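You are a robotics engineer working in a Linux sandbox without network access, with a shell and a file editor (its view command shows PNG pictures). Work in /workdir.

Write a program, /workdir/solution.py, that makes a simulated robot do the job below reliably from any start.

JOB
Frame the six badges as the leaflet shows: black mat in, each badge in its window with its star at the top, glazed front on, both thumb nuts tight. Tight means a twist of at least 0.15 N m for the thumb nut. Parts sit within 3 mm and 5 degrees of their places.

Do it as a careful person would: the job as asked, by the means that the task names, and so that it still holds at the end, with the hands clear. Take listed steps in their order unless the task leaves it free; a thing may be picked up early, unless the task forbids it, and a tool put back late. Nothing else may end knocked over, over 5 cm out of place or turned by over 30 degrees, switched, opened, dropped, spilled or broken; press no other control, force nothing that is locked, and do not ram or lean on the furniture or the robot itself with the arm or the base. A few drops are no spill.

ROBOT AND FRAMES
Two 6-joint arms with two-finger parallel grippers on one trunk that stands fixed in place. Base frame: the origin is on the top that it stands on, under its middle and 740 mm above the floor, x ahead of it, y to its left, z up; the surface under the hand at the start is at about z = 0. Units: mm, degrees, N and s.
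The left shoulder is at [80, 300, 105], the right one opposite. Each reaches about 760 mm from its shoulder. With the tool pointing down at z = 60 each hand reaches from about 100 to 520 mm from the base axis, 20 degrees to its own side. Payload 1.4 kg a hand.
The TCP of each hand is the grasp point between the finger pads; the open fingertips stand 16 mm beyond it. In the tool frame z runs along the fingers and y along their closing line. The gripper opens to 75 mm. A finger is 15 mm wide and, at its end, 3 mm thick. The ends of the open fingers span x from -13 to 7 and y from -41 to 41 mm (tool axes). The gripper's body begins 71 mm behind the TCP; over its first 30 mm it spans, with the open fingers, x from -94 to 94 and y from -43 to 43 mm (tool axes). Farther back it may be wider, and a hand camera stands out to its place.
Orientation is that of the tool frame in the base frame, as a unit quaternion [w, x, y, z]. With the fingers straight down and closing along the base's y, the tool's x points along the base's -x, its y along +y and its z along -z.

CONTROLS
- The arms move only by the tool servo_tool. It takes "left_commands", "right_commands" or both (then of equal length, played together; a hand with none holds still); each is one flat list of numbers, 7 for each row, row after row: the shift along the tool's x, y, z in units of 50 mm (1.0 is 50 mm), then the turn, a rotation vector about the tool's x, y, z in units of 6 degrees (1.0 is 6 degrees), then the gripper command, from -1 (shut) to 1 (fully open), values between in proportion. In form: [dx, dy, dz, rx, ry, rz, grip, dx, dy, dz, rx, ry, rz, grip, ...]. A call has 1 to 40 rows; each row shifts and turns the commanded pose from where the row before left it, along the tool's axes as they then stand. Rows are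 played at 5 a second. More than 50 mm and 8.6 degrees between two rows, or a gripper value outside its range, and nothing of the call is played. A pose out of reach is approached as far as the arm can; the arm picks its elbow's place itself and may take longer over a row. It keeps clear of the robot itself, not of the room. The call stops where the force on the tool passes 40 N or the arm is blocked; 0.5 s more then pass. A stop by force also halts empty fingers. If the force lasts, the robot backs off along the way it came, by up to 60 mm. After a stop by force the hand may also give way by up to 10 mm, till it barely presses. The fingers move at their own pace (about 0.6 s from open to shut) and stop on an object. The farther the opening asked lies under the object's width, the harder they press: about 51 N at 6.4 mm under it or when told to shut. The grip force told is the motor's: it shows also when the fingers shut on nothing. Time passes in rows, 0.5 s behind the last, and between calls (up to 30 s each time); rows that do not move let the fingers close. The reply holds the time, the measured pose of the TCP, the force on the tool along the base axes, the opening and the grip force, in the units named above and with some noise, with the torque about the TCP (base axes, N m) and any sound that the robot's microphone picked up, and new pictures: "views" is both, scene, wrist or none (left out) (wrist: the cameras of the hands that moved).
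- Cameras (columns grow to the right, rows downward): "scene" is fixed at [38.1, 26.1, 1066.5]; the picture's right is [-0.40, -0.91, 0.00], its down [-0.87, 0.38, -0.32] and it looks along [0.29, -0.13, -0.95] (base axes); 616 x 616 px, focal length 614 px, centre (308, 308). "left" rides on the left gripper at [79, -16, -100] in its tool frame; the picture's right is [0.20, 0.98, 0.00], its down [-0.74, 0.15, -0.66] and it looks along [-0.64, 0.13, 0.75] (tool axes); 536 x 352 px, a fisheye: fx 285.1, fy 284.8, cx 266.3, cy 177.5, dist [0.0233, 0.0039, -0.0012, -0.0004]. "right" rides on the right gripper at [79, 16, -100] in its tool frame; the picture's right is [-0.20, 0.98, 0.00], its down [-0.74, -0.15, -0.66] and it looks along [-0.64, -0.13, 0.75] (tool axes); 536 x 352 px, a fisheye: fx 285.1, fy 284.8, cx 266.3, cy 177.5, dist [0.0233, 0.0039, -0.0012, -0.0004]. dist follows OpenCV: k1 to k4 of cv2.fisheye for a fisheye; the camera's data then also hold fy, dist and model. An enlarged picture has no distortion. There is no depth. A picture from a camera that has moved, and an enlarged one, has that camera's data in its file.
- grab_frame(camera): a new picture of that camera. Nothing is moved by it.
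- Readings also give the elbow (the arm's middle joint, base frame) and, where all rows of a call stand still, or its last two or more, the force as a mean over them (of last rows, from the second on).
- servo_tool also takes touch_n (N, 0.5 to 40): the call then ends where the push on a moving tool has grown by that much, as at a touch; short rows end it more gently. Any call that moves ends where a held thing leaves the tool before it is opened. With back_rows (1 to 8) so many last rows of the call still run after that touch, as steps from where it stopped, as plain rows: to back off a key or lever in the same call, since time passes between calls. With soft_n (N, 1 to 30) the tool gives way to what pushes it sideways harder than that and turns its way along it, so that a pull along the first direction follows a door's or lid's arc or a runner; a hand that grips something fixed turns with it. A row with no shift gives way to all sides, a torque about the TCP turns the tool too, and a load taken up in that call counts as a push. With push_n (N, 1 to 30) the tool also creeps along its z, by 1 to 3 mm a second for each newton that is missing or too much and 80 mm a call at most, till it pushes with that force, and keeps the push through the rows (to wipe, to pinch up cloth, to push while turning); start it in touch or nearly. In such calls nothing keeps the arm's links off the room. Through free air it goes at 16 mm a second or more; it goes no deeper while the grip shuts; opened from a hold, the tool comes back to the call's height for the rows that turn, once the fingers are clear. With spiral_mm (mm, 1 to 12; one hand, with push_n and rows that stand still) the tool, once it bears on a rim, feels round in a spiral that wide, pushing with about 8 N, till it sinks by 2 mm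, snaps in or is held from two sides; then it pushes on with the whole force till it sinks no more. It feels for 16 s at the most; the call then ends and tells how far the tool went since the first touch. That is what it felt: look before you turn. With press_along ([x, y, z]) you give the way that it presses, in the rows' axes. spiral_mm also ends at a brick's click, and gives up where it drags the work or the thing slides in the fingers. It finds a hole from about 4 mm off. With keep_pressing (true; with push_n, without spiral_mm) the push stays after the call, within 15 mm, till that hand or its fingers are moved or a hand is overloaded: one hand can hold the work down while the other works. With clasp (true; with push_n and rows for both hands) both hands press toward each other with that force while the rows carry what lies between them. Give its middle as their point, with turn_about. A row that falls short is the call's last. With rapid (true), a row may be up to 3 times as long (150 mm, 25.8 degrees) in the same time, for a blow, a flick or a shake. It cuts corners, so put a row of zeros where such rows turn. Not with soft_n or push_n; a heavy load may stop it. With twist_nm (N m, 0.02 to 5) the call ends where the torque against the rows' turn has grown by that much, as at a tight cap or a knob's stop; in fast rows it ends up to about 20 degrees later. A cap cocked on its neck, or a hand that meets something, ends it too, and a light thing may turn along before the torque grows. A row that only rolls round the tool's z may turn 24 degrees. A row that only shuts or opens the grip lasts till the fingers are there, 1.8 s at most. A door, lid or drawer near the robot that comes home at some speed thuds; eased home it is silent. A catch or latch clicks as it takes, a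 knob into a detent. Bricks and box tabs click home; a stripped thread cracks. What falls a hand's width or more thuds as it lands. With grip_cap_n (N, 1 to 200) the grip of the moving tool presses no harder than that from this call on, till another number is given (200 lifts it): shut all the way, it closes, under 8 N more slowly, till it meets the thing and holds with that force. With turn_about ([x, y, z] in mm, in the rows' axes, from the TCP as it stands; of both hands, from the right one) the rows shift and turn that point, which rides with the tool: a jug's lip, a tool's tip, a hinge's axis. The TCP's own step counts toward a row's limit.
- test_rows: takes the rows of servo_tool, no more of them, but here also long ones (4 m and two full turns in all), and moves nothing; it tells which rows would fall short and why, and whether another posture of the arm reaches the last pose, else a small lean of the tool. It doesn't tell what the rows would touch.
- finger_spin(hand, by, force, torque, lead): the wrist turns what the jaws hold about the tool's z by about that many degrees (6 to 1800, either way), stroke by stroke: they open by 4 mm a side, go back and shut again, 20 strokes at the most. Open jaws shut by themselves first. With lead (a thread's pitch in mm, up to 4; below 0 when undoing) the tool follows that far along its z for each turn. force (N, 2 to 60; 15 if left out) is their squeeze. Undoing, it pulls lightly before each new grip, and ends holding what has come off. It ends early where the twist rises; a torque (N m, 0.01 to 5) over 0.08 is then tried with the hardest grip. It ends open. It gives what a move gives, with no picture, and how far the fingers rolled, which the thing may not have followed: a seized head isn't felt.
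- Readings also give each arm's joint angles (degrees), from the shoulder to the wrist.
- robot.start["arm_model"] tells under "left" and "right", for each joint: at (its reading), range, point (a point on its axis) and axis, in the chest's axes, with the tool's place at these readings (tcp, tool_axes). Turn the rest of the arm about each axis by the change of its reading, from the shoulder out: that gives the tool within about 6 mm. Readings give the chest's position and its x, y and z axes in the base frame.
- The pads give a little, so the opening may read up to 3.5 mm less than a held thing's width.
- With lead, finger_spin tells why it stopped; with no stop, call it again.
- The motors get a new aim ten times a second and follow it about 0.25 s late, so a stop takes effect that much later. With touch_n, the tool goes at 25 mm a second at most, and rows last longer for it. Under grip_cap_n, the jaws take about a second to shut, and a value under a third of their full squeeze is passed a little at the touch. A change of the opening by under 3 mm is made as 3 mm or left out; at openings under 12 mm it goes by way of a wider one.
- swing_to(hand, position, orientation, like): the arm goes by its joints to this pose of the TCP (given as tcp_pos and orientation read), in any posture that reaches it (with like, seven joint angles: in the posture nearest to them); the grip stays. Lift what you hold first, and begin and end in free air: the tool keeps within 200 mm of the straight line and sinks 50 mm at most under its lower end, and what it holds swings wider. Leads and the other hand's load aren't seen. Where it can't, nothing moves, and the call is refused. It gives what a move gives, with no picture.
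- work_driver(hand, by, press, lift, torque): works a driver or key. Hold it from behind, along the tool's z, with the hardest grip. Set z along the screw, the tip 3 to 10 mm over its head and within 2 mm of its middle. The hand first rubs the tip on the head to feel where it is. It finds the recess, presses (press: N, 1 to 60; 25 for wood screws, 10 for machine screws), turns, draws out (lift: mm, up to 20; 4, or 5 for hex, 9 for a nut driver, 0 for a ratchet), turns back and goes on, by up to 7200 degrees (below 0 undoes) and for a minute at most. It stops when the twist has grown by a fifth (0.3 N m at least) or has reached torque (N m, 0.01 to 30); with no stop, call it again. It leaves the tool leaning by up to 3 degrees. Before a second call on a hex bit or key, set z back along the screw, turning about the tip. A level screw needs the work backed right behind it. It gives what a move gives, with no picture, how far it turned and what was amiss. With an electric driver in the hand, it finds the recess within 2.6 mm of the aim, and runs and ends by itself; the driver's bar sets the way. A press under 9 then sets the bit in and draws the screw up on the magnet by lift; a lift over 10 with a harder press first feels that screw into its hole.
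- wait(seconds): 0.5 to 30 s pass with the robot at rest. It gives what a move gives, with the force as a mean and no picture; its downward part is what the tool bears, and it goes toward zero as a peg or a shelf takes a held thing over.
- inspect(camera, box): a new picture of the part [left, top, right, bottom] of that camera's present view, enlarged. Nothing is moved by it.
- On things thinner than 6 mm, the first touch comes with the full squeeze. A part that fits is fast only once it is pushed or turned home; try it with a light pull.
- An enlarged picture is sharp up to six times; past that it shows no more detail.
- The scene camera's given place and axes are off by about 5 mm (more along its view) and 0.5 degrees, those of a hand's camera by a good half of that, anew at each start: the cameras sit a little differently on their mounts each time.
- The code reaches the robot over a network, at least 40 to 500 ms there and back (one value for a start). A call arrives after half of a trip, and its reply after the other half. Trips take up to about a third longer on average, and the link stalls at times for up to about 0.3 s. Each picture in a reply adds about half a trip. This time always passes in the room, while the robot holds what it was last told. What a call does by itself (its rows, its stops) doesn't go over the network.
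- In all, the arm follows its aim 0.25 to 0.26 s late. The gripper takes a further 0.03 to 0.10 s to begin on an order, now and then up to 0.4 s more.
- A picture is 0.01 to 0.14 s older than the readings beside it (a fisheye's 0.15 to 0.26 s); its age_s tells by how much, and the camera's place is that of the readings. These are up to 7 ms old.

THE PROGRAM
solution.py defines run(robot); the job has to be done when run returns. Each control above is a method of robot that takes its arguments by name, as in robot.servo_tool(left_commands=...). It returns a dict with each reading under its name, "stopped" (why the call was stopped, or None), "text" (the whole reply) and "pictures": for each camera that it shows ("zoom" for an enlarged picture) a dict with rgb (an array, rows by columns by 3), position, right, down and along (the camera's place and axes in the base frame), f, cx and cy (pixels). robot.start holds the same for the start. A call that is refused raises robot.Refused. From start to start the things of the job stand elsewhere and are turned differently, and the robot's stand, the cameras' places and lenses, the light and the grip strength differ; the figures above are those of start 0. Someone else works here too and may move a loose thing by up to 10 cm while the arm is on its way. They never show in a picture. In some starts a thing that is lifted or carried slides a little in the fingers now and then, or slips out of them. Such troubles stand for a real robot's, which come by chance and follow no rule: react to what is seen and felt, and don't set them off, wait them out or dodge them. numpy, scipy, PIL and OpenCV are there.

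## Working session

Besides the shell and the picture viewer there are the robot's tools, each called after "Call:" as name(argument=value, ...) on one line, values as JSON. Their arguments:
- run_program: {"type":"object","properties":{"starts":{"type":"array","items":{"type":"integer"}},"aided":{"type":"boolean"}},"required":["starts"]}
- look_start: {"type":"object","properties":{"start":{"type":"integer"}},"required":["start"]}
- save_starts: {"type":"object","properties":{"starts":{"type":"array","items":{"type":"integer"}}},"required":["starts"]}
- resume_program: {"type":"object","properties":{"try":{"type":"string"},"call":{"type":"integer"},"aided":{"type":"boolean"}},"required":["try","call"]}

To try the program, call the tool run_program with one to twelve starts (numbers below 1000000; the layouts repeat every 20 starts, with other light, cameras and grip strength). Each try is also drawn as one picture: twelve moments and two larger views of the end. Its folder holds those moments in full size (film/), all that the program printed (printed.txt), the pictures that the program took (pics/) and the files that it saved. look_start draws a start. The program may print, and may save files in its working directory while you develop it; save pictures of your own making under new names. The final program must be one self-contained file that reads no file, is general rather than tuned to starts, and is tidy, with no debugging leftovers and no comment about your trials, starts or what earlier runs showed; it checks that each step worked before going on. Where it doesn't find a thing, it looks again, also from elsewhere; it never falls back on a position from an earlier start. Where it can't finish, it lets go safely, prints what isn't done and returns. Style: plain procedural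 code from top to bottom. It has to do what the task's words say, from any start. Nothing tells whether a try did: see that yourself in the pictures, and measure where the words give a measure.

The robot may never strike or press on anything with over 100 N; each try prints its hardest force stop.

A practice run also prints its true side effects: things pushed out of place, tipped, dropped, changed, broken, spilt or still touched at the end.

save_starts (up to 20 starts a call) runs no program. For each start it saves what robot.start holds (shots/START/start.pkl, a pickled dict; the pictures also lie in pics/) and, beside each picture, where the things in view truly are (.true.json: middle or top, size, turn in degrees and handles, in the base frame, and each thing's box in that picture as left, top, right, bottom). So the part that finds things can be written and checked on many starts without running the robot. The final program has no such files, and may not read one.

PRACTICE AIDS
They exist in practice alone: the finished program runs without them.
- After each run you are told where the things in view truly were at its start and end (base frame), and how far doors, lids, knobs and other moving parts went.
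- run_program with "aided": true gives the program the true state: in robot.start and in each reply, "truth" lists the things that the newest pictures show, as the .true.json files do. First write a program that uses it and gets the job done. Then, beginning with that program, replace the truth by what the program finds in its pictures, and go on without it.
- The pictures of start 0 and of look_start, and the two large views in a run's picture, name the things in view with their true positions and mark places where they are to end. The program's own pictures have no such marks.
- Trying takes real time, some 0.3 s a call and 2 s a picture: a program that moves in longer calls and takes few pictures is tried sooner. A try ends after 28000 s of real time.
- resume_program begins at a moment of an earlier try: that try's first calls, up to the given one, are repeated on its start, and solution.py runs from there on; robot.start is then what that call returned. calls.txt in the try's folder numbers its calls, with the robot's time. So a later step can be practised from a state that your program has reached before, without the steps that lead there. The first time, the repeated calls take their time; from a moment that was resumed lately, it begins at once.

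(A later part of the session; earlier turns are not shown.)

View /workdir/tmp/a.png

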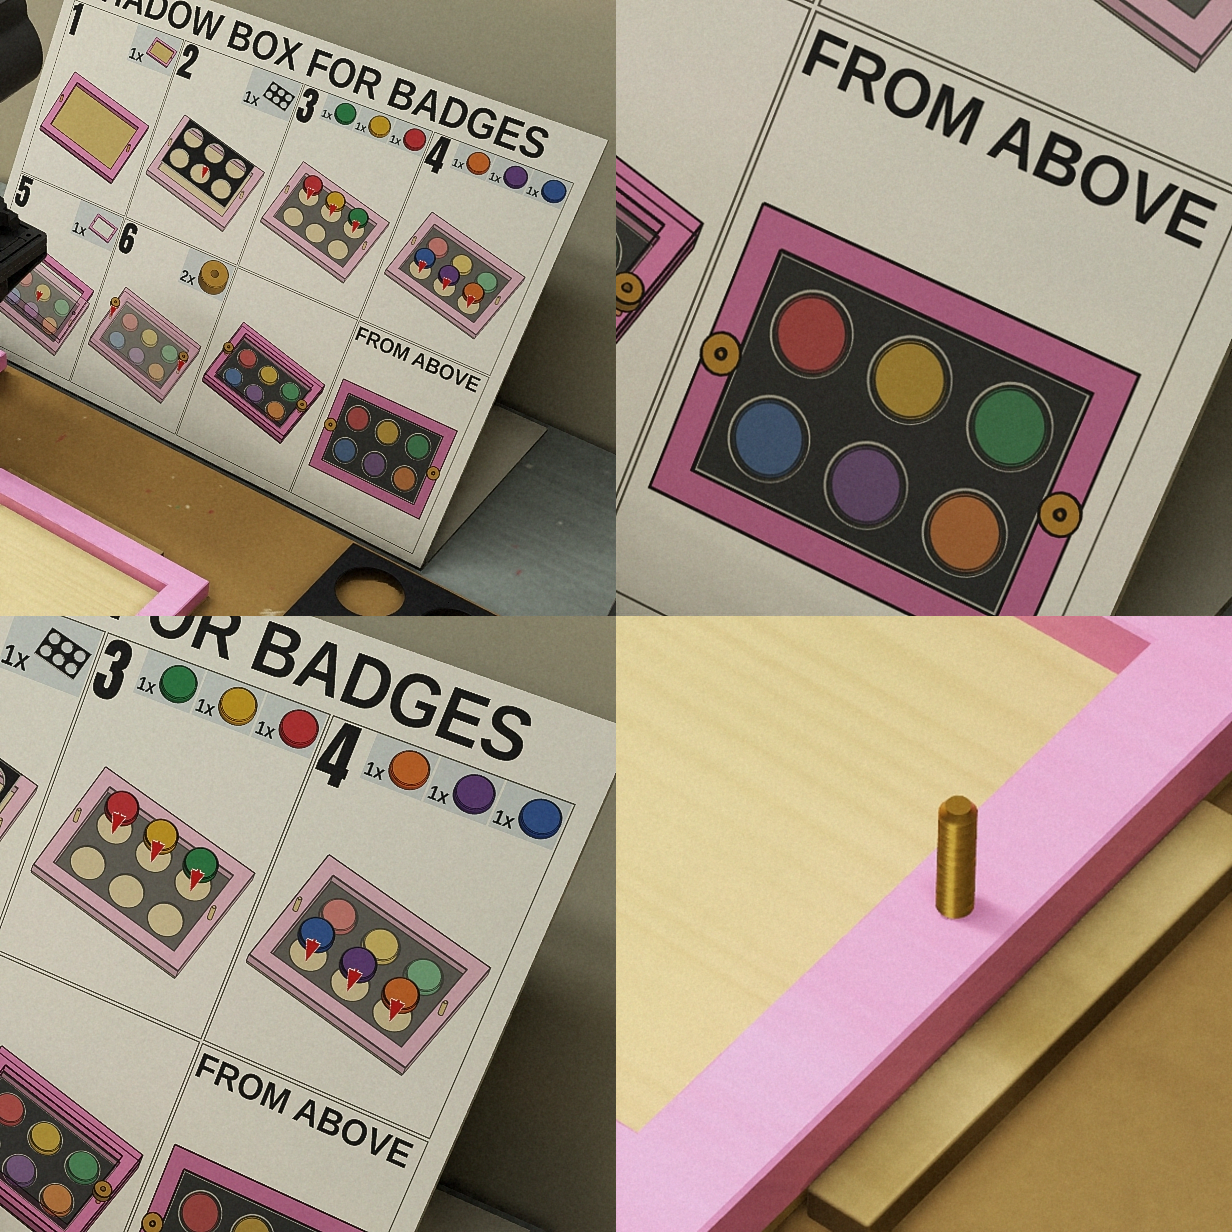

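View /workdir/tmp/b.png

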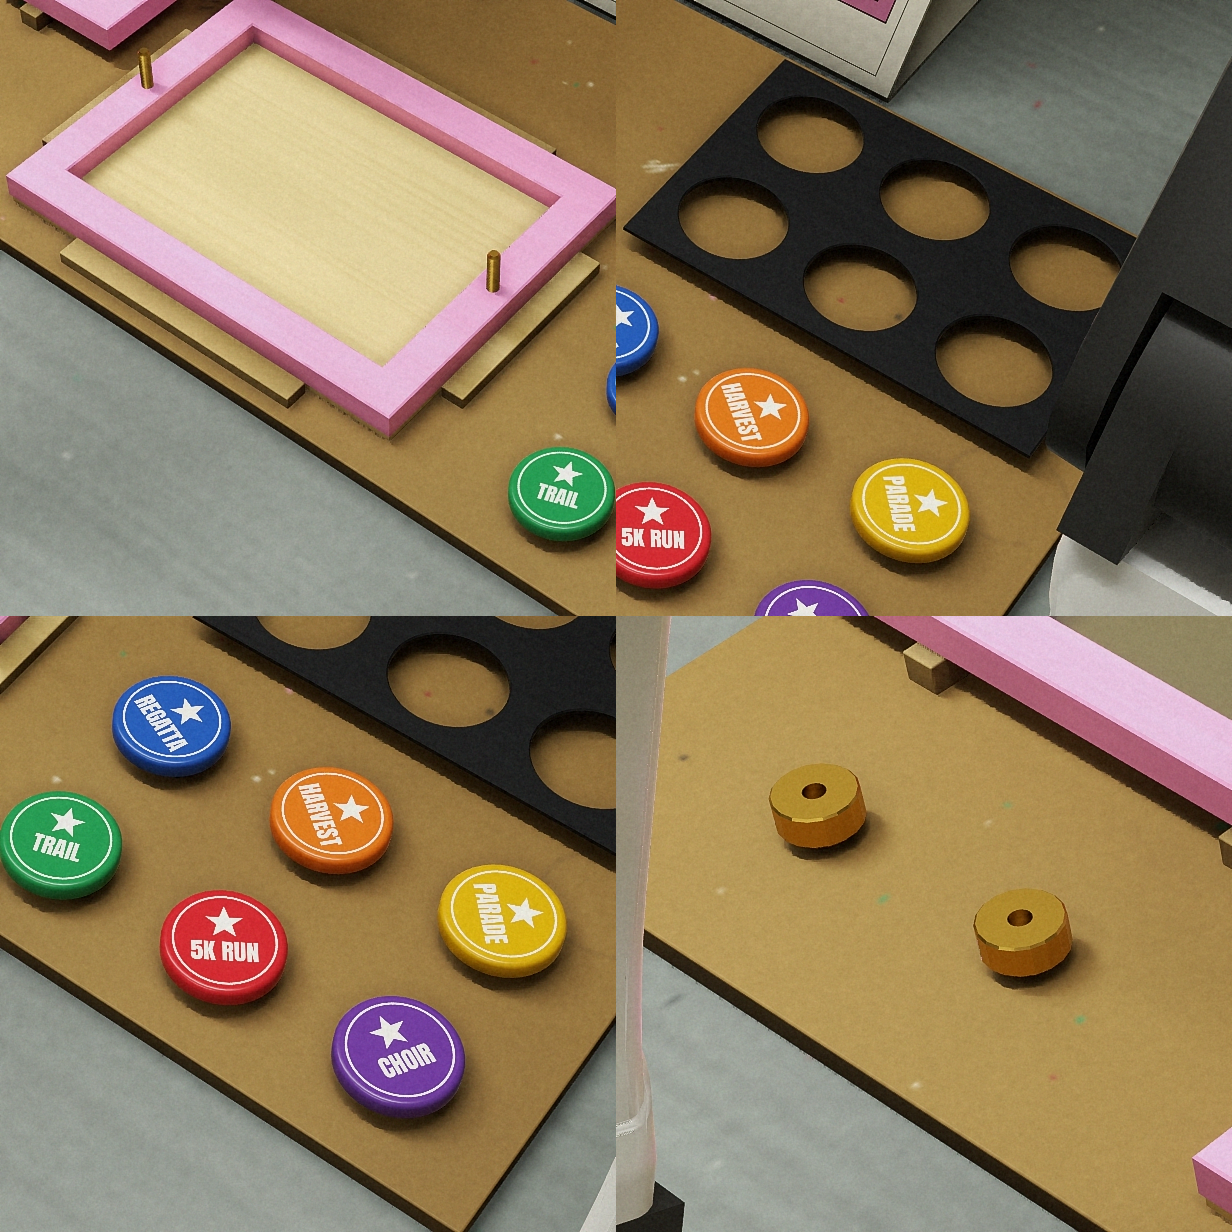

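```bash
cd /workdir
cat > solution.py <<'EOF'
import numpy as np
from scipy.spatial.transform import Rotation as Rot
def pose(r,h):
    q=r[h+'_orientation']
    return np.array(r[h+'_tcp_pos']), Rot.from_quat([q[1],q[2],q[3],q[0]])
R0=Rot.from_matrix(np.diag([-1.,1,-1]))
def show(tag,r,h='right'):
    p,R=pose(r,h)
    print(f"{tag:22s} t={r['clock']:.1f} p={np.round(p,1)} rv={np.round(np.degrees((R*R0.inv()).as_rotvec()),1)} F={r[h+'_ft_force']} j={r[h+'_joint angles']} gap={r[h+'_finger_gap']} {r['stopped']}")
def run(robot):
    def mv(d,n=1,rv=(0,0,0),g=1,pad=0,**k):
        rows=(list(np.array(d)/50/n)+list(np.array(rv)/6/n)+[g])*n+[0,0,0,0,0,0,g]*pad
        return robot.servo_tool(right_commands=[float(x) for x in rows],**k)
    show('start',robot.start)
    r=mv([0,0,0]); show('zero',r); print(r['text']); print(r.keys())
    r=mv([100,0,0],4); show('x-100',r)
    r=robot.wait(seconds=1); show('wait',r)
    for i in range(3):
        r=mv([0,0,0]); show('zero',r)
    for i in range(6):
        r=mv([1,0,0]); show('x-1',r)
    for i in range(8):
        r=mv([-1,0,0]); show('x+1',r)
    for i in range(8):
        r=mv([0,1,0]); show('y+1',r)
    for i in range(8):
        r=mv([0,-1,0]); show('y-1',r)
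    for i in range(6):
        r=mv([0,0,1]); show('z-1',r)
    for i in range(8):
        r=mv([0,0,-1]); show('z+1',r)
    for i in range(4):
        r=mv([0,0,0],rv=(0,0,1)); show('rz+1',r)
    for i in range(4):
        r=mv([0,0,0],rv=(0,0,-1)); show('rz-1',r)
    r=robot.test_rows(right_commands=[-4,4,0,0,0,0,1]); print(r['text'], r.keys())
EOF
```

```text
(no output)
```

Call:
run_program(starts=[0])

```text
start 0: the program ran to its end; ended at 68 s after 59 calls; force stops 0; side effects: none; picture: runs/003_start0/film.png
truly, at the start (base frame, mm): window mat middle [459.0, -252.0, 21.0], turned -90.0 degrees; glazed front middle [439.0, 268.0, 27.0], turned -90.0 degrees; red souvenir badge middle [275.0, -252.0, 20.0], turned -55.0 degrees; yellow souvenir badge middle [345.0, -322.0, 20.0], turned -140.0 degrees; green souvenir badge middle [275.0, -182.0, 20.0], turned -70.0 degrees; blue souvenir badge middle [345.0, -182.0, 20.0], turned -115.0 degrees; purple souvenir badge middle [275.0, -322.0, 20.0], turned -30.0 degrees; orange souvenir badge middle [345.0, -252.0, 20.0], turned -130.0 degrees; thumb nut middle [292.0, 225.0, 16.0], turned -90.0 degrees; thumb nut middle [292.0, 305.0, 16.0], turned -90.0 degrees; badge frame work board middle [387.0, 10.0, 10.0], turned -90.0 degrees; shadow box middle [342.0, 10.0, 30.0], turned -90.0 degrees; badge frame leaflet middle [647.0, 21.0, 133.0], turned -89.0 degrees
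truly, at the end (base frame, mm): window mat middle [459.0, -252.0, 21.0], turned -90.0 degrees; glazed front middle [439.0, 268.0, 27.0], turned -90.0 degrees; red souvenir badge middle [275.0, -252.0, 20.0], turned -55.0 degrees; yellow souvenir badge middle [345.0, -322.0, 20.0], turned -140.0 degrees; green souvenir badge middle [275.0, -182.0, 20.0], turned -70.0 degrees; blue souvenir badge middle [345.0, -182.0, 20.0], turned -115.0 degrees; purple souvenir badge middle [275.0, -322.0, 20.0], turned -30.0 degrees; orange souvenir badge middle [345.0, -252.0, 20.0], turned -130.0 degrees; thumb nut middle [292.0, 225.0, 16.0], turned -90.0 degrees; thumb nut middle [292.0, 305.0, 16.0], turned -90.0 degrees; badge frame work board middle [387.0, 10.0, 10.0], turned -90.0 degrees; shadow box middle [342.0, 10.0, 30.0], turned -90.0 degrees; badge frame leaflet middle [647.0, 21.0, 133.0], turned -89.0 degrees
] F=[-0.4, 0.1, 0.8] j=[1.3, 3.1, 0.0, 102.2, 75.3, 88.9, 1.3] gap=74.9 None
z+1                    t=52.6 p=[ 299.9 -290.6  122.2] rv=[1.1 0.6 0. ] F=[-0.8, 0.1, -0.6] j=[1.3, 3.1, 0.0, 102.2, 75.3, 88.9, 1.3] gap=74.9 None
z+1                    t=53.7 p=[ 299.8 -290.7  122.2] rv=[1.1 0.6 0. ] F=[-0.8, 1.3, -0.4] j=[1.2, 3.1, 0.0, 102.2, 75.3, 88.9, 1.3] gap=74.9 None
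z+1                    t=54.8 p=[ 299.8 -290.7  122.3] rv=[1.1 0.6 0. ] F=[-1.0, 0.7, -0.7] j=[1.2, 3.1, 0.0, 102.2, 75.4, 88.9, 1.3] gap=74.9 None
z+1                    t=56.0 p=[ 299.7 -290.8  122.4] rv=[1.1 0.7 0. ] F=[-2.3, -0.3, -1.1] j=[1.2, 3.1, 0.0, 102.2, 75.4, 88.9, 1.3] gap=74.9 None
z+1                    t=57.2 p=[ 299.7 -290.8  122.4] rv=[1.1 0.6 0. ] F=[-1.4, 1.0, -0.9] j=[1.2, 3.1, 0.0, 102.1, 75.4, 88.9, 1.3] gap=74.9 None
z+1                    t=58.2 p=[ 299.7 -290.9  122.5] rv=[1.1 0.7 0. ] F=[-1.3, 0.0, -1.5] j=[1.2, 3.1, 0.0, 102.1, 75.4, 88.9, 1.3] gap=74.9 None
rz+1                   t=59.4 p=[ 299.7 -290.9  122.6] rv=[ 1.1  0.7 -0.2] F=[-2.4, 0.1, -0.8] j=[1.2, 3.1, 0.0, 102.1, 75.4, 88.9, 1.3] gap=74.9 None
rz+1                   t=60.5 p=[ 299.9 -291.1  122.7] rv=[ 1.1  0.6 -0.3] F=[-1.8, 1.2, -0.7] j=[1.1, 3.1, 0.0, 102.1, 75.4, 88.9, 1.4] gap=74.9 None
rz+1                   t=61.6 p=[ 300.  -291.5  122.8] rv=[ 1.1  0.6 -1.1] F=[-2.1, 1.2, -1.5] j=[0.9, 3.1, 0.0, 102.1, 75.4, 88.9, 2.1] gap=74.9 None
rz+1                   t=62.7 p=[ 299.9 -291.8  122.7] rv=[ 1.   0.6 -2.3] F=[-2.6, 0.4, -1.5] j=[0.7, 3.1, 0.0, 102.1, 75.4, 88.9, 3.0] gap=74.9 None
rz-1                   t=63.8 p=[ 300.  -291.8  122.7] rv=[ 1.   0.6 -2.3] F=[-1.3, 0.7, -1.3] j=[0.7, 3.1, 0.0, 102.1, 75.4, 88.9, 3.0] gap=74.9 None
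rz-1                   t=65.0 p=[ 300.  -291.6  122.8] rv=[ 1.1  0.6 -2.2] F=[-0.9, 0.2, -0.7] j=[0.7, 3.1, 0.0, 102.0, 75.4, 88.9, 2.9] gap=74.9 None
rz-1                   t=66.2 p=[ 300.1 -291.7  122.8] rv=[ 1.1  0.6 -2.1] F=[-1.9, 0.0, -0.7] j=[0.7, 3.1, 0.0, 102.0, 75.4, 88.9, 2.8] gap=74.9 None
rz-1                   t=67.2 p=[ 300.1 -291.6  122.9] rv=[ 1.1  0.6 -1. ] F=[-2.1, 0.1, -1.5] j=[0.9, 3.1, 0.0, 102.0, 75.4, 88.9, 1.9] gap=74.9 None
right hand would fall short: row 1 (row 1: joint 4 at its end (1 is at the shoulder); short by 107.0 mm and 0.0 degrees; no clear posture reaches the last pose from here; it does with the tool turned by [21.0, -21.0, -1.0] degrees about the base axes) dict_keys(['stopped', 'text', 'right hand would fall short', 'pictures'])
```

```bash
cd /workdir; cat $(ls -d runs/* | tail -1)/printed.txt | cut -c1-190
```

```text
start                  t=0.0 p=[ 399.1 -292.8  122. ] rv=[1.1 0.6 0.1] F=[-0.1, 0.0, 0.7] j=[0.6, 25.7, 0.0, 73.8, 81.2, 88.9, 0.5] gap=74.9 None
zero                   t=1.0 p=[ 399.1 -292.4  122. ] rv=[1.1 0.6 0.2] F=[0.3, 0.1, 1.3] j=[0.7, 25.7, 0.0, 73.8, 81.1, 88.9, 0.5] gap=74.9 None
clock: 1.0
left_tcp_pos: [398.0, 292.8, 115.4]
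left_orientation: [-0.001, -0.004, 1.0, -0.009]
left_ft_force: [-0.3, -0.3, -0.6]
left_mean force: [-0.14, -0.02, -0.12]
left_torque: [0.02, 0.0, -0.01]
left_finger_gap: 74.9
left_gripper_force: 0.0
left_joint angles: [0.6, 24.7, 0.0, 76.6, 78.7, 88.9, 1.0]
left_elbow: [189.9, 299.1, 345.0]
right_tcp_pos: [399.1, -292.4, 122.0]
right_orientation: [-0.005, -0.002, 1.0, 0.01]
right_ft_force: [0.3, 0.1, 1.3]
right_mean force: [-0.32, 0.14, 0.04]
right_torque: [-0.01, 0.01, 0.02]
right_finger_gap: 74.9
right_gripper_force: 0.1
right_joint angles: [0.7, 25.7, 0.0, 73.8, 81.1, 88.9, 0.5]
right_elbow: [194.1, -298.0, 343.1]
right joints allow a turn about the tool's z of: [120.0, -120.0]
chest position: [0.1, 0.0, 105.0]
chest axes: [[1.0, 0.0, 0.0], [0.0, 1.0, 0.0], [0.0, 0.0, 1.0]]
dict_keys(['stopped', 'text', 'clock', 'left_tcp_pos', 'left_orientation', 'left_ft_force', 'left_mean force', 'left_torque', 'left_finger_gap', 'left_gripper_force', 'left_joint angles', 'l
x-100                  t=2.8 p=[ 298.4 -292.9  124.9] rv=[1.1 1.8 0.2] F=[4.4, -0.6, 1.7] j=[0.8, 3.9, 0.0, 101.0, 77.0, 88.9, 0.7] gap=74.9 None
wait                   t=4.7 p=[ 298.5 -292.8  123.4] rv=[1.1 1.8 0.2] F=[3.3, -0.7, 1.5] j=[0.8, 3.8, 0.0, 101.3, 76.6, 88.9, 0.7] gap=74.9 None
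zero                   t=5.8 p=[ 298.4 -292.8  123.3] rv=[1.1 1.8 0.2] F=[4.1, -0.6, 1.5] j=[0.8, 3.8, 0.0, 101.3, 76.6, 88.9, 0.7] gap=74.9 None
zero                   t=7.0 p=[ 298.3 -292.8  123.3] rv=[1.1 1.8 0.2] F=[3.7, -0.7, 0.9] j=[0.8, 3.8, 0.0, 101.4, 76.6, 88.9, 0.7] gap=74.9 None
zero                   t=8.1 p=[ 298.3 -292.8  123.2] rv=[1.1 1.8 0.2] F=[3.5, 0.5, 2.2] j=[0.8, 3.8, 0.0, 101.4, 76.6, 88.9, 0.7] gap=74.9 None
x-1                    t=9.2 p=[ 298.2 -292.8  123.2] rv=[1.1 1.8 0.2] F=[4.5, 0.0, 1.2] j=[0.8, 3.8, 0.0, 101.4, 76.6, 88.9, 0.7] gap=74.9 None
x-1                    t=10.3 p=[ 298.1 -292.8  123.2] rv=[1.1 1.8 0.2] F=[3.3, -0.3, 2.4] j=[0.9, 3.8, 0.0, 101.4, 76.6, 88.9, 0.7] gap=74.9 None
x-1                    t=11.5 p=[ 295.9 -293.   122.9] rv=[1.1 1.9 0.2] F=[4.5, 0.5, 2.0] j=[0.9, 3.5, 0.0, 101.9, 76.5, 88.9, 0.7] gap=74.9 None
x-1                    t=12.7 p=[ 295.8 -292.9  122.9] rv=[1.1 1.9 0.2] F=[3.3, -0.1, 1.4] j=[0.9, 3.4, 0.0, 102.0, 76.5, 88.9, 0.7] gap=74.9 None
x-1                    t=14.0 p=[ 295.3 -293.   123.3] rv=[1.1 1.8 0.2] F=[5.0, -0.2, 2.4] j=[0.8, 3.2, 0.0, 102.1, 76.5, 88.9, 0.7] gap=74.9 None
x-1                    t=15.1 p=[ 293.7 -292.3  122.6] rv=[1.1 1.9 0.3] F=[4.1, -0.1, 1.3] j=[0.9, 3.0, 0.0, 102.5, 76.5, 88.9, 0.7] gap=74.9 None
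x+1                    t=16.3 p=[ 293.7 -292.6  122.7] rv=[1.1 1.9 0.2] F=[4.1, 0.1, 1.1] j=[0.9, 2.9, 0.0, 102.5, 76.5, 88.9, 0.7] gap=74.9 None
x+1                    t=17.4 p=[ 293.7 -292.6  122.7] rv=[1.1 1.9 0.2] F=[1.8, 0.1, 1.0] j=[0.9, 2.9, 0.0, 102.5, 76.5, 88.9, 0.7] gap=74.9 None
x+1                    t=18.6 p=[ 293.7 -292.7  122.6] rv=[1.1 1.9 0.2] F=[1.9, -0.1, 1.3] j=[0.8, 2.9, 0.0, 102.5, 76.4, 88.9, 0.7] gap=74.9 None
x+1                    t=19.7 p=[ 293.7 -292.6  122.6] rv=[1.1 1.9 0.2] F=[0.9, -0.1, 0.5] j=[0.9, 2.9, 0.0, 102.5, 76.4, 88.9, 0.7] gap=74.9 None
x+1                    t=20.9 p=[ 293.7 -292.6  122.6] rv=[1.1 1.9 0.2] F=[-0.2, -0.2, 1.0] j=[0.9, 2.9, 0.0, 102.5, 76.4, 88.9, 0.7] gap=74.9 None
x+1                    t=22.0 p=[ 293.8 -292.7  122.6] rv=[1.1 1.9 0.2] F=[-0.7, -0.2, -0.2] j=[0.8, 2.9, 0.0, 102.5, 76.4, 88.9, 0.7] gap=74.9 None
x+1                    t=23.1 p=[ 294.  -293.3  122.8] rv=[1.1 1.9 0.1] F=[-1.9, 0.2, -1.1] j=[0.8, 3.0, 0.0, 102.4, 76.5, 88.9, 0.7] gap=74.9 None
x+1                    t=24.2 p=[ 294.2 -293.2  122.8] rv=[1.1 1.8 0.1] F=[-2.2, 0.3, -1.0] j=[0.8, 3.0, 0.0, 102.4, 76.4, 88.9, 0.7] gap=74.9 None
y+1                    t=25.3 p=[ 294.1 -292.3  122.9] rv=[1.1 1.8 0.3] F=[-1.5, -0.3, -0.6] j=[1.0, 3.0, 0.0, 102.4, 76.4, 88.9, 0.7] gap=74.9 None
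y+1                    t=26.4 p=[ 294.1 -292.2  123. ] rv=[1.1 1.8 0.3] F=[-1.8, -1.6, -0.4] j=[1.0, 3.0, 0.0, 102.4, 76.5, 88.9, 0.7] gap=74.9 None
y+1                    t=27.6 p=[ 294.3 -292.   123. ] rv=[1.1 1.8 0.3] F=[-2.2, -1.5, -0.6] j=[1.0, 3.0, 0.0, 102.4, 76.4, 88.9, 0.7] gap=74.9 None
y+1                    t=28.6 p=[ 294.5 -291.5  123.2] rv=[1.1 1.8 0.3] F=[-1.4, -1.3, -1.3] j=[1.1, 3.0, 0.0, 102.3, 76.4, 88.9, 0.7] gap=74.9 None
y+1                    t=29.8 p=[ 294.5 -291.   123.2] rv=[1.1 1.8 0.5] F=[-3.2, -2.4, -1.0] j=[1.2, 3.0, 0.0, 102.3, 76.4, 88.9, 0.7] gap=74.9 None
y+1                    t=31.2 p=[ 294.6 -290.7  123.2] rv=[1.1 1.7 0.5] F=[-2.5, -1.3, -0.6] j=[1.3, 3.0, 0.0, 102.3, 76.4, 88.9, 0.8] gap=74.9 None
y+1                    t=32.3 p=[ 294.7 -290.2  123.2] rv=[1.1 1.7 0.5] F=[-1.4, -0.8, -0.5] j=[1.5, 3.0, 0.0, 102.3, 76.4, 88.9, 1.0] gap=74.9 None
y+1                    t=33.5 p=[ 294.8 -288.4  123.1] rv=[1.1 1.7 0.5] F=[-3.1, -1.0, -1.4] j=[1.8, 3.0, 0.0, 102.2, 76.4, 88.9, 1.3] gap=74.9 None
y-1                    t=34.6 p=[ 294.9 -288.4  123.2] rv=[1.1 1.7 0.5] F=[-1.9, -0.6, -2.0] j=[1.8, 3.0, 0.0, 102.2, 76.4, 88.9, 1.4] gap=74.9 None
y-1                    t=35.7 p=[ 295.  -288.5  123.2] rv=[1.1 1.7 0.3] F=[-2.1, -1.5, -1.6] j=[1.8, 3.0, 0.0, 102.2, 76.4, 88.9, 1.4] gap=74.9 None
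y-1                    t=36.8 p=[ 295.  -288.5  123.3] rv=[1.1 1.7 0.3] F=[-2.1, -0.9, -2.1] j=[1.8, 3.0, 0.0, 102.2, 76.4, 88.9, 1.4] gap=74.9 None
y-1                    t=38.0 p=[ 295.1 -288.9  123.3] rv=[1.1 1.7 0.3] F=[-2.2, 0.1, -0.5] j=[1.7, 3.0, 0.0, 102.2, 76.4, 88.9, 1.3] gap=74.9 None
y-1                    t=39.1 p=[ 295.3 -289.3  123.5] rv=[1.1 1.6 0.2] F=[-2.0, -0.3, -1.0] j=[1.6, 3.0, 0.0, 102.2, 76.4, 88.9, 1.3] gap=74.9 None
y-1                    t=40.2 p=[ 295.4 -289.5  123.5] rv=[1.1 1.6 0.2] F=[-1.8, -0.2, -0.7] j=[1.5, 3.0, 0.0, 102.2, 76.4, 88.9, 1.3] gap=74.9 None
y-1                    t=41.3 p=[ 295.5 -289.7  123.5] rv=[1.1 1.6 0.2] F=[-1.7, 0.4, -1.2] j=[1.5, 3.0, 0.0, 102.1, 76.4, 88.9, 1.3] gap=74.9 None
y-1                    t=42.5 p=[ 295.6 -289.8  123.5] rv=[1.  1.6 0.1] F=[-2.0, 0.1, -1.1] j=[1.4, 3.0, 0.0, 102.1, 76.4, 88.9, 1.3] gap=74.9 None
z-1                    t=43.5 p=[ 295.7 -289.9  123.5] rv=[1.1 1.6 0.1] F=[-0.9, 0.5, 0.0] j=[1.4, 3.0, 0.0, 102.1, 76.4, 88.9, 1.3] gap=74.9 None
z-1                    t=44.6 p=[ 295.9 -290.2  123.1] rv=[1.  1.4 0.1] F=[-1.3, 0.9, 0.8] j=[1.4, 3.0, 0.0, 102.1, 76.2, 88.9, 1.3] gap=74.9 None
z-1                    t=45.8 p=[ 297.2 -290.2  123. ] rv=[1.1 1.3 0.1] F=[-1.5, 1.6, 1.0] j=[1.4, 3.1, 0.0, 102.1, 76.0, 88.9, 1.3] gap=74.9 None
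z-1                    t=47.0 p=[ 297.6 -290.5  122.9] rv=[1.1 1.1 0. ] F=[-0.6, 0.9, 0.7] j=[1.3, 3.1, 0.0, 102.1, 75.9, 88.9, 1.3] gap=74.9 None
z-1                    t=48.0 p=[ 298.7 -290.3  122.6] rv=[1.1 0.9 0. ] F=[0.3, 1.0, 1.5] j=[1.3, 3.1, 0.0, 102.1, 75.6, 88.9, 1.3] gap=74.9 None
z-1                    t=49.2 p=[ 300.  -290.5  122.3] rv=[1.1 0.6 0. ] F=[0.0, 2.0, 1.1] j=[1.3, 3.1, 0.0, 102.2, 75.3, 88.9, 1.3] gap=74.9 None
z+1                    t=50.4 p=[ 300.  -290.5  122.3] rv=[1.1 0.6 0. ] F=[1.0, 0.4, 1.3] j=[1.3, 3.1, 0.0, 102.2, 75.3, 88.9, 1.3] gap=74.9 None
z+1                    t=51.5 p=[ 299.9 -290.6  122.2] rv=[1.1 0.6 0. ] F=[-0.4, 0.1, 0.8] j=[1.3, 3.1, 0.0, 102.2, 75.3, 88.9, 1.3] gap=74.9 None
z+1                    t=52.6 p=[ 299.9 -290.6  122.2] rv=[1.1 0.6 0. ] F=[-0.8, 0.1, -0.6] j=[1.3, 3.1, 0.0, 102.2, 75.3, 88.9, 1.3] gap=74.9 None
z+1                    t=53.7 p=[ 299.8 -290.7  122.2] rv=[1.1 0.6 0. ] F=[-0.8, 1.3, -0.4] j=[1.2, 3.1, 0.0, 102.2, 75.3, 88.9, 1.3] gap=74.9 None
z+1                    t=54.8 p=[ 299.8 -290.7  122.3] rv=[1.1 0.6 0. ] F=[-1.0, 0.7, -0.7] j=[1.2, 3.1, 0.0, 102.2, 75.4, 88.9, 1.3] gap=74.9 None
z+1                    t=56.0 p=[ 299.7 -290.8  122.4] rv=[1.1 0.7 0. ] F=[-2.3, -0.3, -1.1] j=[1.2, 3.1, 0.0, 102.2, 75.4, 88.9, 1.3] gap=74.9 None
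z+1                    t=57.2 p=[ 299.7 -290.8  122.4] rv=[1.1 0.6 0. ] F=[-1.4, 1.0, -0.9] j=[1.2, 3.1, 0.0, 102.1, 75.4, 88.9, 1.3] gap=74.9 None
z+1                    t=58.2 p=[ 299.7 -290.9  122.5] rv=[1.1 0.7 0. ] F=[-1.3, 0.0, -1.5] j=[1.2, 3.1, 0.0, 102.1, 75.4, 88.9, 1.3] gap=74.9 None
rz+1                   t=59.4 p=[ 299.7 -290.9  122.6] rv=[ 1.1  0.7 -0.2] F=[-2.4, 0.1, -0.8] j=[1.2, 3.1, 0.0, 102.1, 75.4, 88.9, 1.3] gap=74.9 None
rz+1                   t=60.5 p=[ 299.9 -291.1  122.7] rv=[ 1.1  0.6 -0.3] F=[-1.8, 1.2, -0.7] j=[1.1, 3.1, 0.0, 102.1, 75.4, 88.9, 1.4] gap=74.9 None
rz+1                   t=61.6 p=[ 300.  -291.5  122.8] rv=[ 1.1  0.6 -1.1] F=[-2.1, 1.2, -1.5] j=[0.9, 3.1, 0.0, 102.1, 75.4, 88.9, 2.1] gap=74.9 None
rz+1                   t=62.7 p=[ 299.9 -291.8  122.7] rv=[ 1.   0.6 -2.3] F=[-2.6, 0.4, -1.5] j=[0.7, 3.1, 0.0, 102.1, 75.4, 88.9, 3.0] gap=74.9 None
rz-1                   t=63.8 p=[ 300.  -291.8  122.7] rv=[ 1.   0.6 -2.3] F=[-1.3, 0.7, -1.3] j=[0.7, 3.1, 0.0, 102.1, 75.4, 88.9, 3.0] gap=74.9 None
rz-1                   t=65.0 p=[ 300.  -291.6  122.8] rv=[ 1.1  0.6 -2.2] F=[-0.9, 0.2, -0.7] j=[0.7, 3.1, 0.0, 102.0, 75.4, 88.9, 2.9] gap=74.9 None
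rz-1                   t=66.2 p=[ 300.1 -291.7  122.8] rv=[ 1.1  0.6 -2.1] F=[-1.9, 0.0, -0.7] j=[0.7, 3.1, 0.0, 102.0, 75.4, 88.9, 2.8] gap=74.9 None
rz-1                   t=67.2 p=[ 300.1 -291.6  122.9] rv=[ 1.1  0.6 -1. ] F=[-2.1, 0.1, -1.5] j=[0.9, 3.1, 0.0, 102.0, 75.4, 88.9, 1.9] gap=74.9 None
right hand would fall short: row 1 (row 1: joint 4 at its end (1 is at the shoulder); short by 107.0 mm and 0.0 degrees; no clear posture reaches the last pose from here; it does with the to
```

```bash
cd /workdir; mkdir -p dev; cat > dev/lib0.py <<'EOF'
import numpy as np, pickle, time
from scipy.spatial.transform import Rotation as Rot
from PIL import Image
DOWN=np.diag([-1.,1,-1])
S={}
LOG=[]
def rd(r,h):
    q=r[h+'_orientation']
    return np.array(r[h+'_tcp_pos'],float), Rot.from_quat([q[1],q[2],q[3],q[0]]).as_matrix()
def rz(d): return Rot.from_euler('z',d,degrees=True).as_matrix()
def ori(yaw=0,tilt=0): return rz(yaw)@Rot.from_euler('y',-tilt,degrees=True).as_matrix()@DOWN
def init(robot):
    S['robot']=robot; S['r']=robot.start
    for h in('left','right'):
        S[h]=dict(zip('pR',rd(robot.start,h))); S[h]['g']=1.0
def show(tag,h,r=None):
    r=r or S['r']
    p,R=rd(r,h)
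    print(f"{tag:14s} t={r['clock']:.1f} p={np.round(p,1)} dp={np.round(p-S[h]['p'],1)} dr={np.round(np.degrees(Rot.from_matrix(R@S[h]['R'].T).as_rotvec()),1)} F={r[h+'_ft_force']} j={r[h+'_joint angles']} gap={r[h+'_finger_gap']} {r['stopped'] or ''}")
def rows_to(h,p,R,g,step=25,rstep=6,n=None):
    a=S[h]
    rv=Rot.from_matrix(a['R'].T@R).as_rotvec()
    n=n or max(1,int(np.ceil(max(np.linalg.norm(p-a['p'])/step,np.degrees(np.linalg.norm(rv))/rstep))))
    d=(p-a['p'])/n; dR=Rot.from_rotvec(rv/n).as_matrix()
    rows=[]
    for i in range(n):
        rows.append(list(a['R'].T@d/50)+list(np.degrees(rv/n)/6)+[g])
        a['p']=a['p']+d; a['R']=a['R']@dR
    a['g']=g
    return rows
def play(h,rows,**k):
    for i in range(0,len(rows),40):
        r=S['robot'].servo_tool(**{h+'_commands':[float(x) for w in rows[i:i+40] for x in w]},**k)
    S['r']=r
    return r
def move(h,p=None,R=None,g=None,step=25,pad=1,**k):
    a=S[h]
    p=a['p'] if p is None else np.array(p,float); R=a['R'] if R is None else R; g=a['g'] if g is None else g
    return play(h,rows_to(h,p,R,g,step)+[[0]*6+[g]]*pad,**k)
def snap(name,cam,box=None):
    if box is None:
        r=S['robot'].grab_frame(camera=cam); p=r['pictures'][cam]
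    else:
        r=S['robot'].inspect(camera=cam,box=box); p=r['pictures']['zoom']
    Image.fromarray(p['rgb']).save(name+'.png')
    LOG.append(dict(name=name,cam=cam,box=box,pic={k:v for k,v in p.items() if k!='rgb'},read={k:v for k,v in S['r'].items() if k not in('pictures','text')}))
    pickle.dump(LOG,open('log.pkl','wb'))
    return p
EOF
cat > dev/e2.py <<'EOF'
def run(robot):
    init(robot); t0=time.time()
    h='right'
    move(h,[400,-252,130],ori()); show('a',h); snap('r_mat130',h)
    move(h,[459,-252,75],ori(0,5)); show('b',h); snap('r_mat75',h); snap('r_mat75z',h,[160,60,380,220])
    move(h,g=-1,pad=3); snap('r_mat75c',h); snap('r_mat75cz',h,[220,100,320,180])
    move(h,[345,-252,75],ori(),g=1); show('c',h); snap('r_bad75',h); snap('r_bad75z',h,[180,20,360,200])
    move(h,[345,-252,150]);move(h,[342,10,150],ori(45,15)); show('d',h); snap('r_box150',h); snap('r_box150z',h,[0,0,536,352])
    move(h,[342,10,80],ori(0,0)); show('e',h); snap('r_box80',h)
    move(h,[342,10,150]);move(h,[300,-330,200],ori())
    h='left'
    move(h,[439,268,150],ori(0,10)); show('f',h); snap('l_fr150',h)
    move(h,[400,200,80],ori(0,0)); show('g',h); snap('l_fr80',h);snap('l_fr80z',h,[100,0,400,200])
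    move(h,[292,225,70],ori(0,0)); show('h',h); snap('l_nut70',h); snap('l_nut70z',h,[200,20,360,180])
    move(h,[342,115,100],ori(0,0)); show('i',h); snap('l_stud',h); snap('l_studz',h,[200,20,360,180])
    move(h,[250,400,200],ori(0,0))
    snap('sc','scene'); snap('sc_front','scene',[10,270,180,440]); snap('sc_box','scene',[155,260,335,440]); snap('sc_mat','scene',[280,170,460,350])
    print('real',time.time()-t0)
EOF
cat dev/lib0.py dev/e2.py > solution.py
cat > dev/mont.py <<'EOF'
import sys,glob,os
from PIL import Image
def last(): return sorted(glob.glob('/workdir/runs/*'),key=lambda p:int(os.path.basename(p).split('_')[0]))[-1]
if __name__=='__main__':
    cols=int(sys.argv[1]); fs=[]
    for a in sys.argv[2:]:
        fs+= [a] if os.path.exists(a) else sorted(glob.glob(last()+'/'+a+'.png')) or sorted(glob.glob(a))
    ims=[Image.open(f) for f in fs]
    w=max(i.width for i in ims); h=max(i.height for i in ims)
    rows=(len(ims)+cols-1)//cols
    m=Image.new('RGB',(w*cols,h*rows))
    for k,i in enumerate(ims): m.paste(i,((k%cols)*w,(k//cols)*h))
    if m.width>1700: m=m.resize((1700,int(m.height*1700/m.width)),Image.LANCZOS)
    m.save('/workdir/tmp/a.png'); print(len(ims),[i.size for i in ims][:8])
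EOF
```

```text
(no output)
```

Call:
run_program(starts=[0])

```text
start 0: the program ran to its end; ended at 49 s after 35 calls; force stops 0; side effects: none; picture: runs/004_start0/film.png
truly, at the start (base frame, mm): window mat middle [459.0, -252.0, 21.0], turned -90.0 degrees; glazed front middle [439.0, 268.0, 27.0], turned -90.0 degrees; red souvenir badge middle [275.0, -252.0, 20.0], turned -55.0 degrees; yellow souvenir badge middle [345.0, -322.0, 20.0], turned -140.0 degrees; green souvenir badge middle [275.0, -182.0, 20.0], turned -70.0 degrees; blue souvenir badge middle [345.0, -182.0, 20.0], turned -115.0 degrees; purple souvenir badge middle [275.0, -322.0, 20.0], turned -30.0 degrees; orange souvenir badge middle [345.0, -252.0, 20.0], turned -130.0 degrees; thumb nut middle [292.0, 225.0, 16.0], turned -90.0 degrees; thumb nut middle [292.0, 305.0, 16.0], turned -90.0 degrees; badge frame work board middle [387.0, 10.0, 10.0], turned -90.0 degrees; shadow box middle [342.0, 10.0, 30.0], turned -90.0 degrees; badge frame leaflet middle [647.0, 21.0, 133.0], turned -89.0 degrees
truly, at the end (base frame, mm): window mat middle [459.0, -252.0, 21.0], turned -90.0 degrees; glazed front middle [439.0, 268.0, 27.0], turned -90.0 degrees; red souvenir badge middle [275.0, -252.0, 20.0], turned -55.0 degrees; yellow souvenir badge middle [345.0, -322.0, 20.0], turned -140.0 degrees; green souvenir badge middle [275.0, -182.0, 20.0], turned -70.0 degrees; blue souvenir badge middle [345.0, -182.0, 20.0], turned -115.0 degrees; purple souvenir badge middle [275.0, -322.0, 20.0], turned -30.0 degrees; orange souvenir badge middle [345.0, -252.0, 20.0], turned -130.0 degrees; thumb nut middle [292.0, 225.0, 16.0], turned -90.0 degrees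; thumb nut middle [292.0, 305.0, 16.0], turned -90.0 degrees; shadow box middle [342.0, 10.0, 30.0], turned -90.0 degrees; badge frame work board middle [387.0, 10.0, 10.0], turned -90.0 degrees
a              t=1.4 p=[ 400.  -250.5  129.9] dp=[ 0.   1.5 -0.1] dr=[ 0.9 -0.3  0.8] F=[-5.8, -0.7, -2.5] j=[7.1, 25.8, 0.0, 71.7, 82.1, 89.2, 6.3] gap=74.9 
b              t=4.0 p=[ 448.7 -248.2   77.7] dp=[-10.3   3.8   2.7] dr=[0.6 1.4 0.4] F=[-6.1, -0.1, -1.2] j=[6.8, 34.1, 0.0, 70.4, 71.8, 89.8, 6.5] gap=74.9 
c              t=11.4 p=[ 344.1 -254.4   73. ] dp=[-0.9 -2.4 -2. ] dr=[0.1 1.7 0.3] F=[5.1, 0.0, 1.0] j=[7.8, 15.5, 0.0, 99.1, 67.0, 89.6, 7.4] gap=74.9 
d              t=18.1 p=[335.1   6.1 152.3] dp=[-6.9 -3.9  2.3] dr=[ 0.   1.5 -1.1] F=[-4.1, -4.4, -2.0] j=[47.6, 29.8, 0.0, 59.7, 76.5, 89.8, 3.8] gap=74.9 
e              t=22.5 p=[342.2  12.5  85.3] dp=[0.2 2.5 5.3] dr=[ 0.7 -1.4  1.6] F=[-4.5, -3.4, -1.6] j=[44.0, 41.6, 0.0, 56.7, 80.2, 90.4, 42.4] gap=74.9 
f              t=30.3 p=[432.5 267.9 152.3] dp=[-6.5 -0.1  2.3] dr=[-0.9  0.7 -0.8] F=[-4.2, 0.9, -1.7] j=[4.3, 24.9, 0.0, 66.9, 78.8, 89.7, 3.7] gap=74.9 
g              t=33.4 p=[398.9 203.   89.9] dp=[-1.1  3.   9.9] dr=[-0.3 -1.1 -0.8] F=[-0.7, 0.9, 2.3] j=[14.3, 26.6, 0.0, 79.4, 72.7, 90.0, 13.5] gap=74.9 
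h              t=37.0 p=[292.1 227.8  69.5] dp=[ 0.1  2.8 -0.5] dr=[ 0.3  1.4 -0.5] F=[4.2, -0.7, 0.9] j=[14.7, 5.8, 0.0, 111.6, 64.1, 90.0, 14.3] gap=74.9 
i              t=40.6 p=[341.7 116.5 102.2] dp=[-0.3  1.5  2.2] dr=[-0.7 -0.9 -0.7] F=[-5.3, 3.2, -2.5] j=[29.4, 21.6, 0.0, 83.8, 73.5, 89.8, 28.7] gap=74.9 
real 65.83739185333252
```

```bash
cd /workdir; python3 dev/mont.py 3 r_mat130 r_mat75 r_mat75c r_bad75 r_box150 r_box80 l_fr150 l_fr80 l_nut70
```

```text
9 [(536, 352), (536, 352), (536, 352), (536, 352), (536, 352), (536, 352), (536, 352), (536, 352)]
```

View /workdir/tmp/a.png

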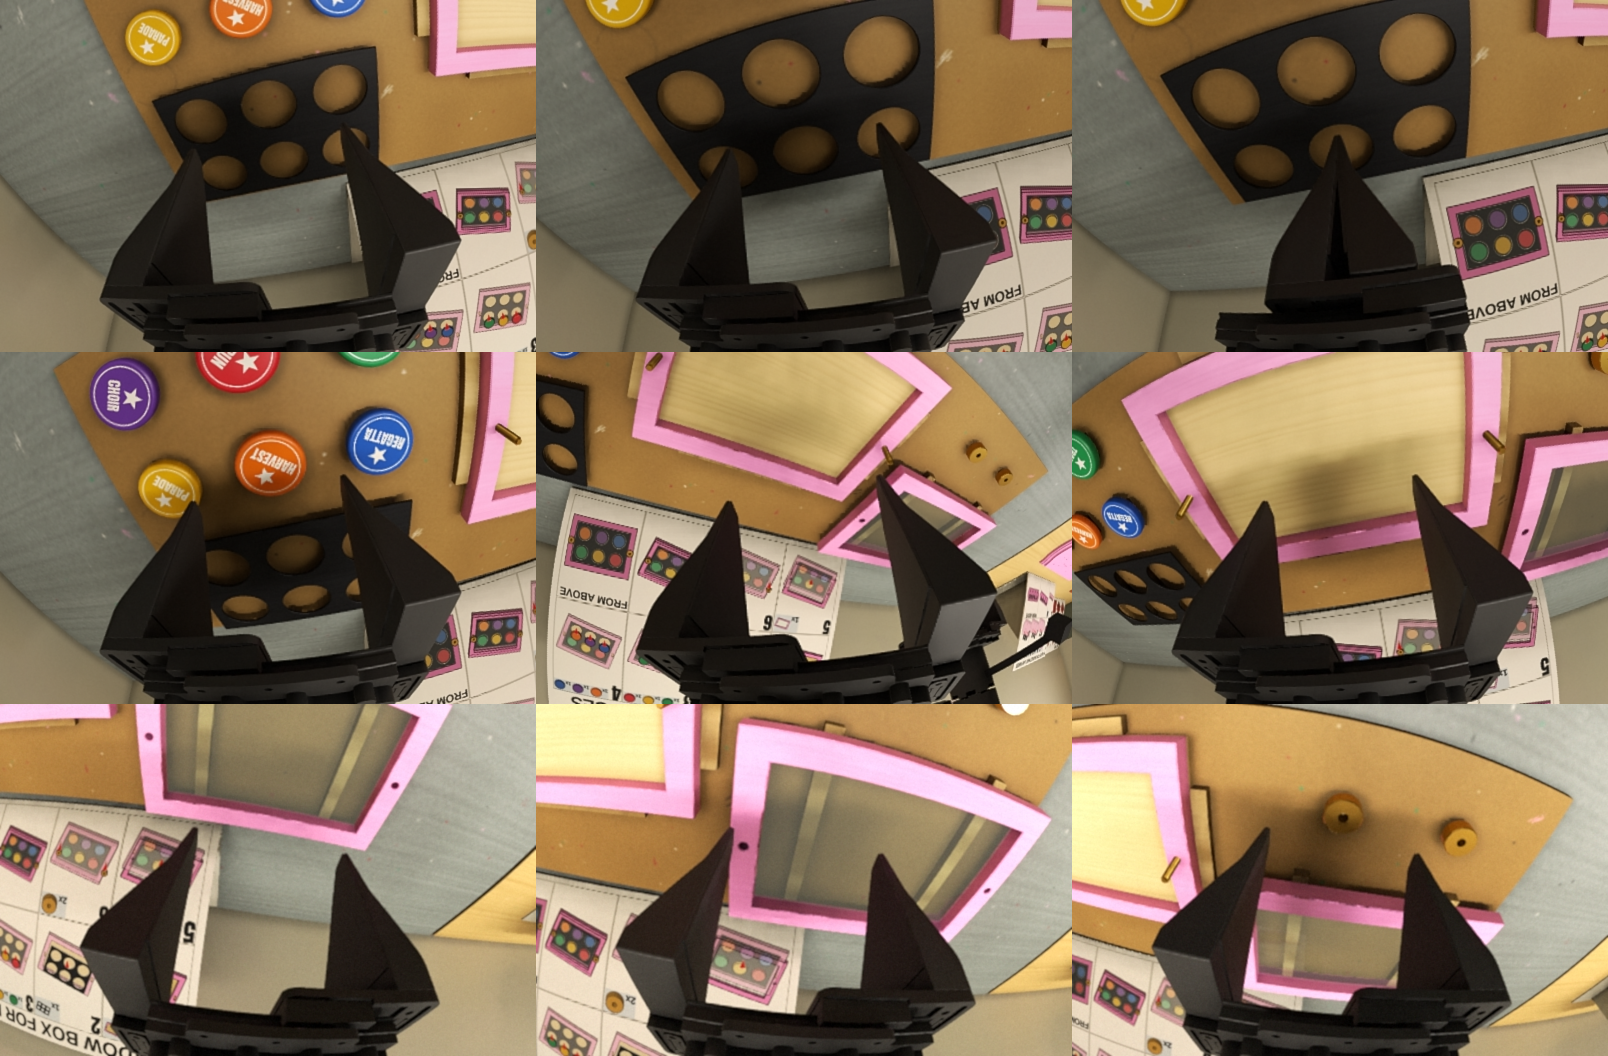

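```bash
cd /workdir; python3 dev/mont.py 3 r_mat75z r_mat75cz r_bad75z r_box150z l_fr80z l_nut70z l_studz sc_front sc_box; python3 -c "
import pickle
for e in pickle.load(open('runs/004_start0/log.pkl','rb')):
    if e['box'] and e['cam']!='scene': print(e['name'],e['box'],e['pic'])
" | cut -c1-330
```

```text
9 [(536, 536), (536, 536), (536, 536), (536, 536), (536, 536), (536, 536), (536, 536), (616, 616)]
r_mat75z [160, 60, 380, 220] {'position': array([ 363. , -232.2,  173.6]), 'right': array([0.1974, 0.98  , 0.026 ]), 'down': array([ 0.695 , -0.1586,  0.7012]), 'along': array([ 0.6913, -0.1203, -0.7125]), 'f': 625.2, 'cx': 257.8, 'cy': 362.2, 'age_s': 0.209}
r_mat75cz [220, 100, 320, 180] {'position': array([ 363.9, -232.4,  173.5]), 'right': array([0.1976, 0.9799, 0.0276]), 'down': array([ 0.6918, -0.1594,  0.7042]), 'along': array([ 0.6945, -0.1202, -0.7094]), 'f': 1479.3, 'cx': 247.6, 'cy': 469.7, 'age_s': 0.207}
r_bad75z [180, 20, 360, 200] {'position': array([ 267.4, -237.4,  176.1]), 'right': array([ 0.1961,  0.9806, -0.0015]), 'down': array([ 0.7582, -0.1507,  0.6344]), 'along': array([ 0.6218, -0.1255, -0.773 ]), 'f': 740.6, 'cx': 255.9, 'cy': 472.9, 'age_s': 0.201}
r_box150z [0, 0, 536, 352] {'position': array([251.4, -51.7, 231.6]), 'right': array([-0.5366,  0.8411,  0.0687]), 'down': array([0.5187, 0.2646, 0.813 ]), 'along': array([ 0.6656,  0.4719, -0.5782]), 'f': 165.9, 'cx': 264.3, 'cy': 270.0, 'age_s': 0.207}
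l_fr80z [100, 0, 400, 200] {'position': array([319.5, 187.5, 187.5]), 'right': array([-0.1923,  0.9813, -0.0059]), 'down': array([0.7286, 0.1468, 0.6691]), 'along': array([ 0.6574,  0.1244, -0.7432]), 'f': 399.5, 'cx': 303.6, 'cy': 412.3, 'age_s': 0.186}
l_nut70z [200, 20, 360, 180] {'position': array([217.1, 211. , 170.8]), 'right': array([-0.1949,  0.9808,  0.0123]), 'down': array([0.7548, 0.1419, 0.6404]), 'along': array([ 0.6263,  0.1341, -0.7679]), 'f': 831.4, 'cx': 219.7, 'cy': 528.4, 'age_s': 0.198}
l_studz [200, 20, 360, 180] {'position': array([261.9, 102. , 201.6]), 'right': array([-0.1915,  0.9815, -0.0102]), 'down': array([0.7328, 0.1499, 0.6638]), 'along': array([ 0.6529,  0.1197, -0.7479]), 'f': 831.4, 'cx': 219.7, 'cy': 528.4, 'age_s': 0.199}
```

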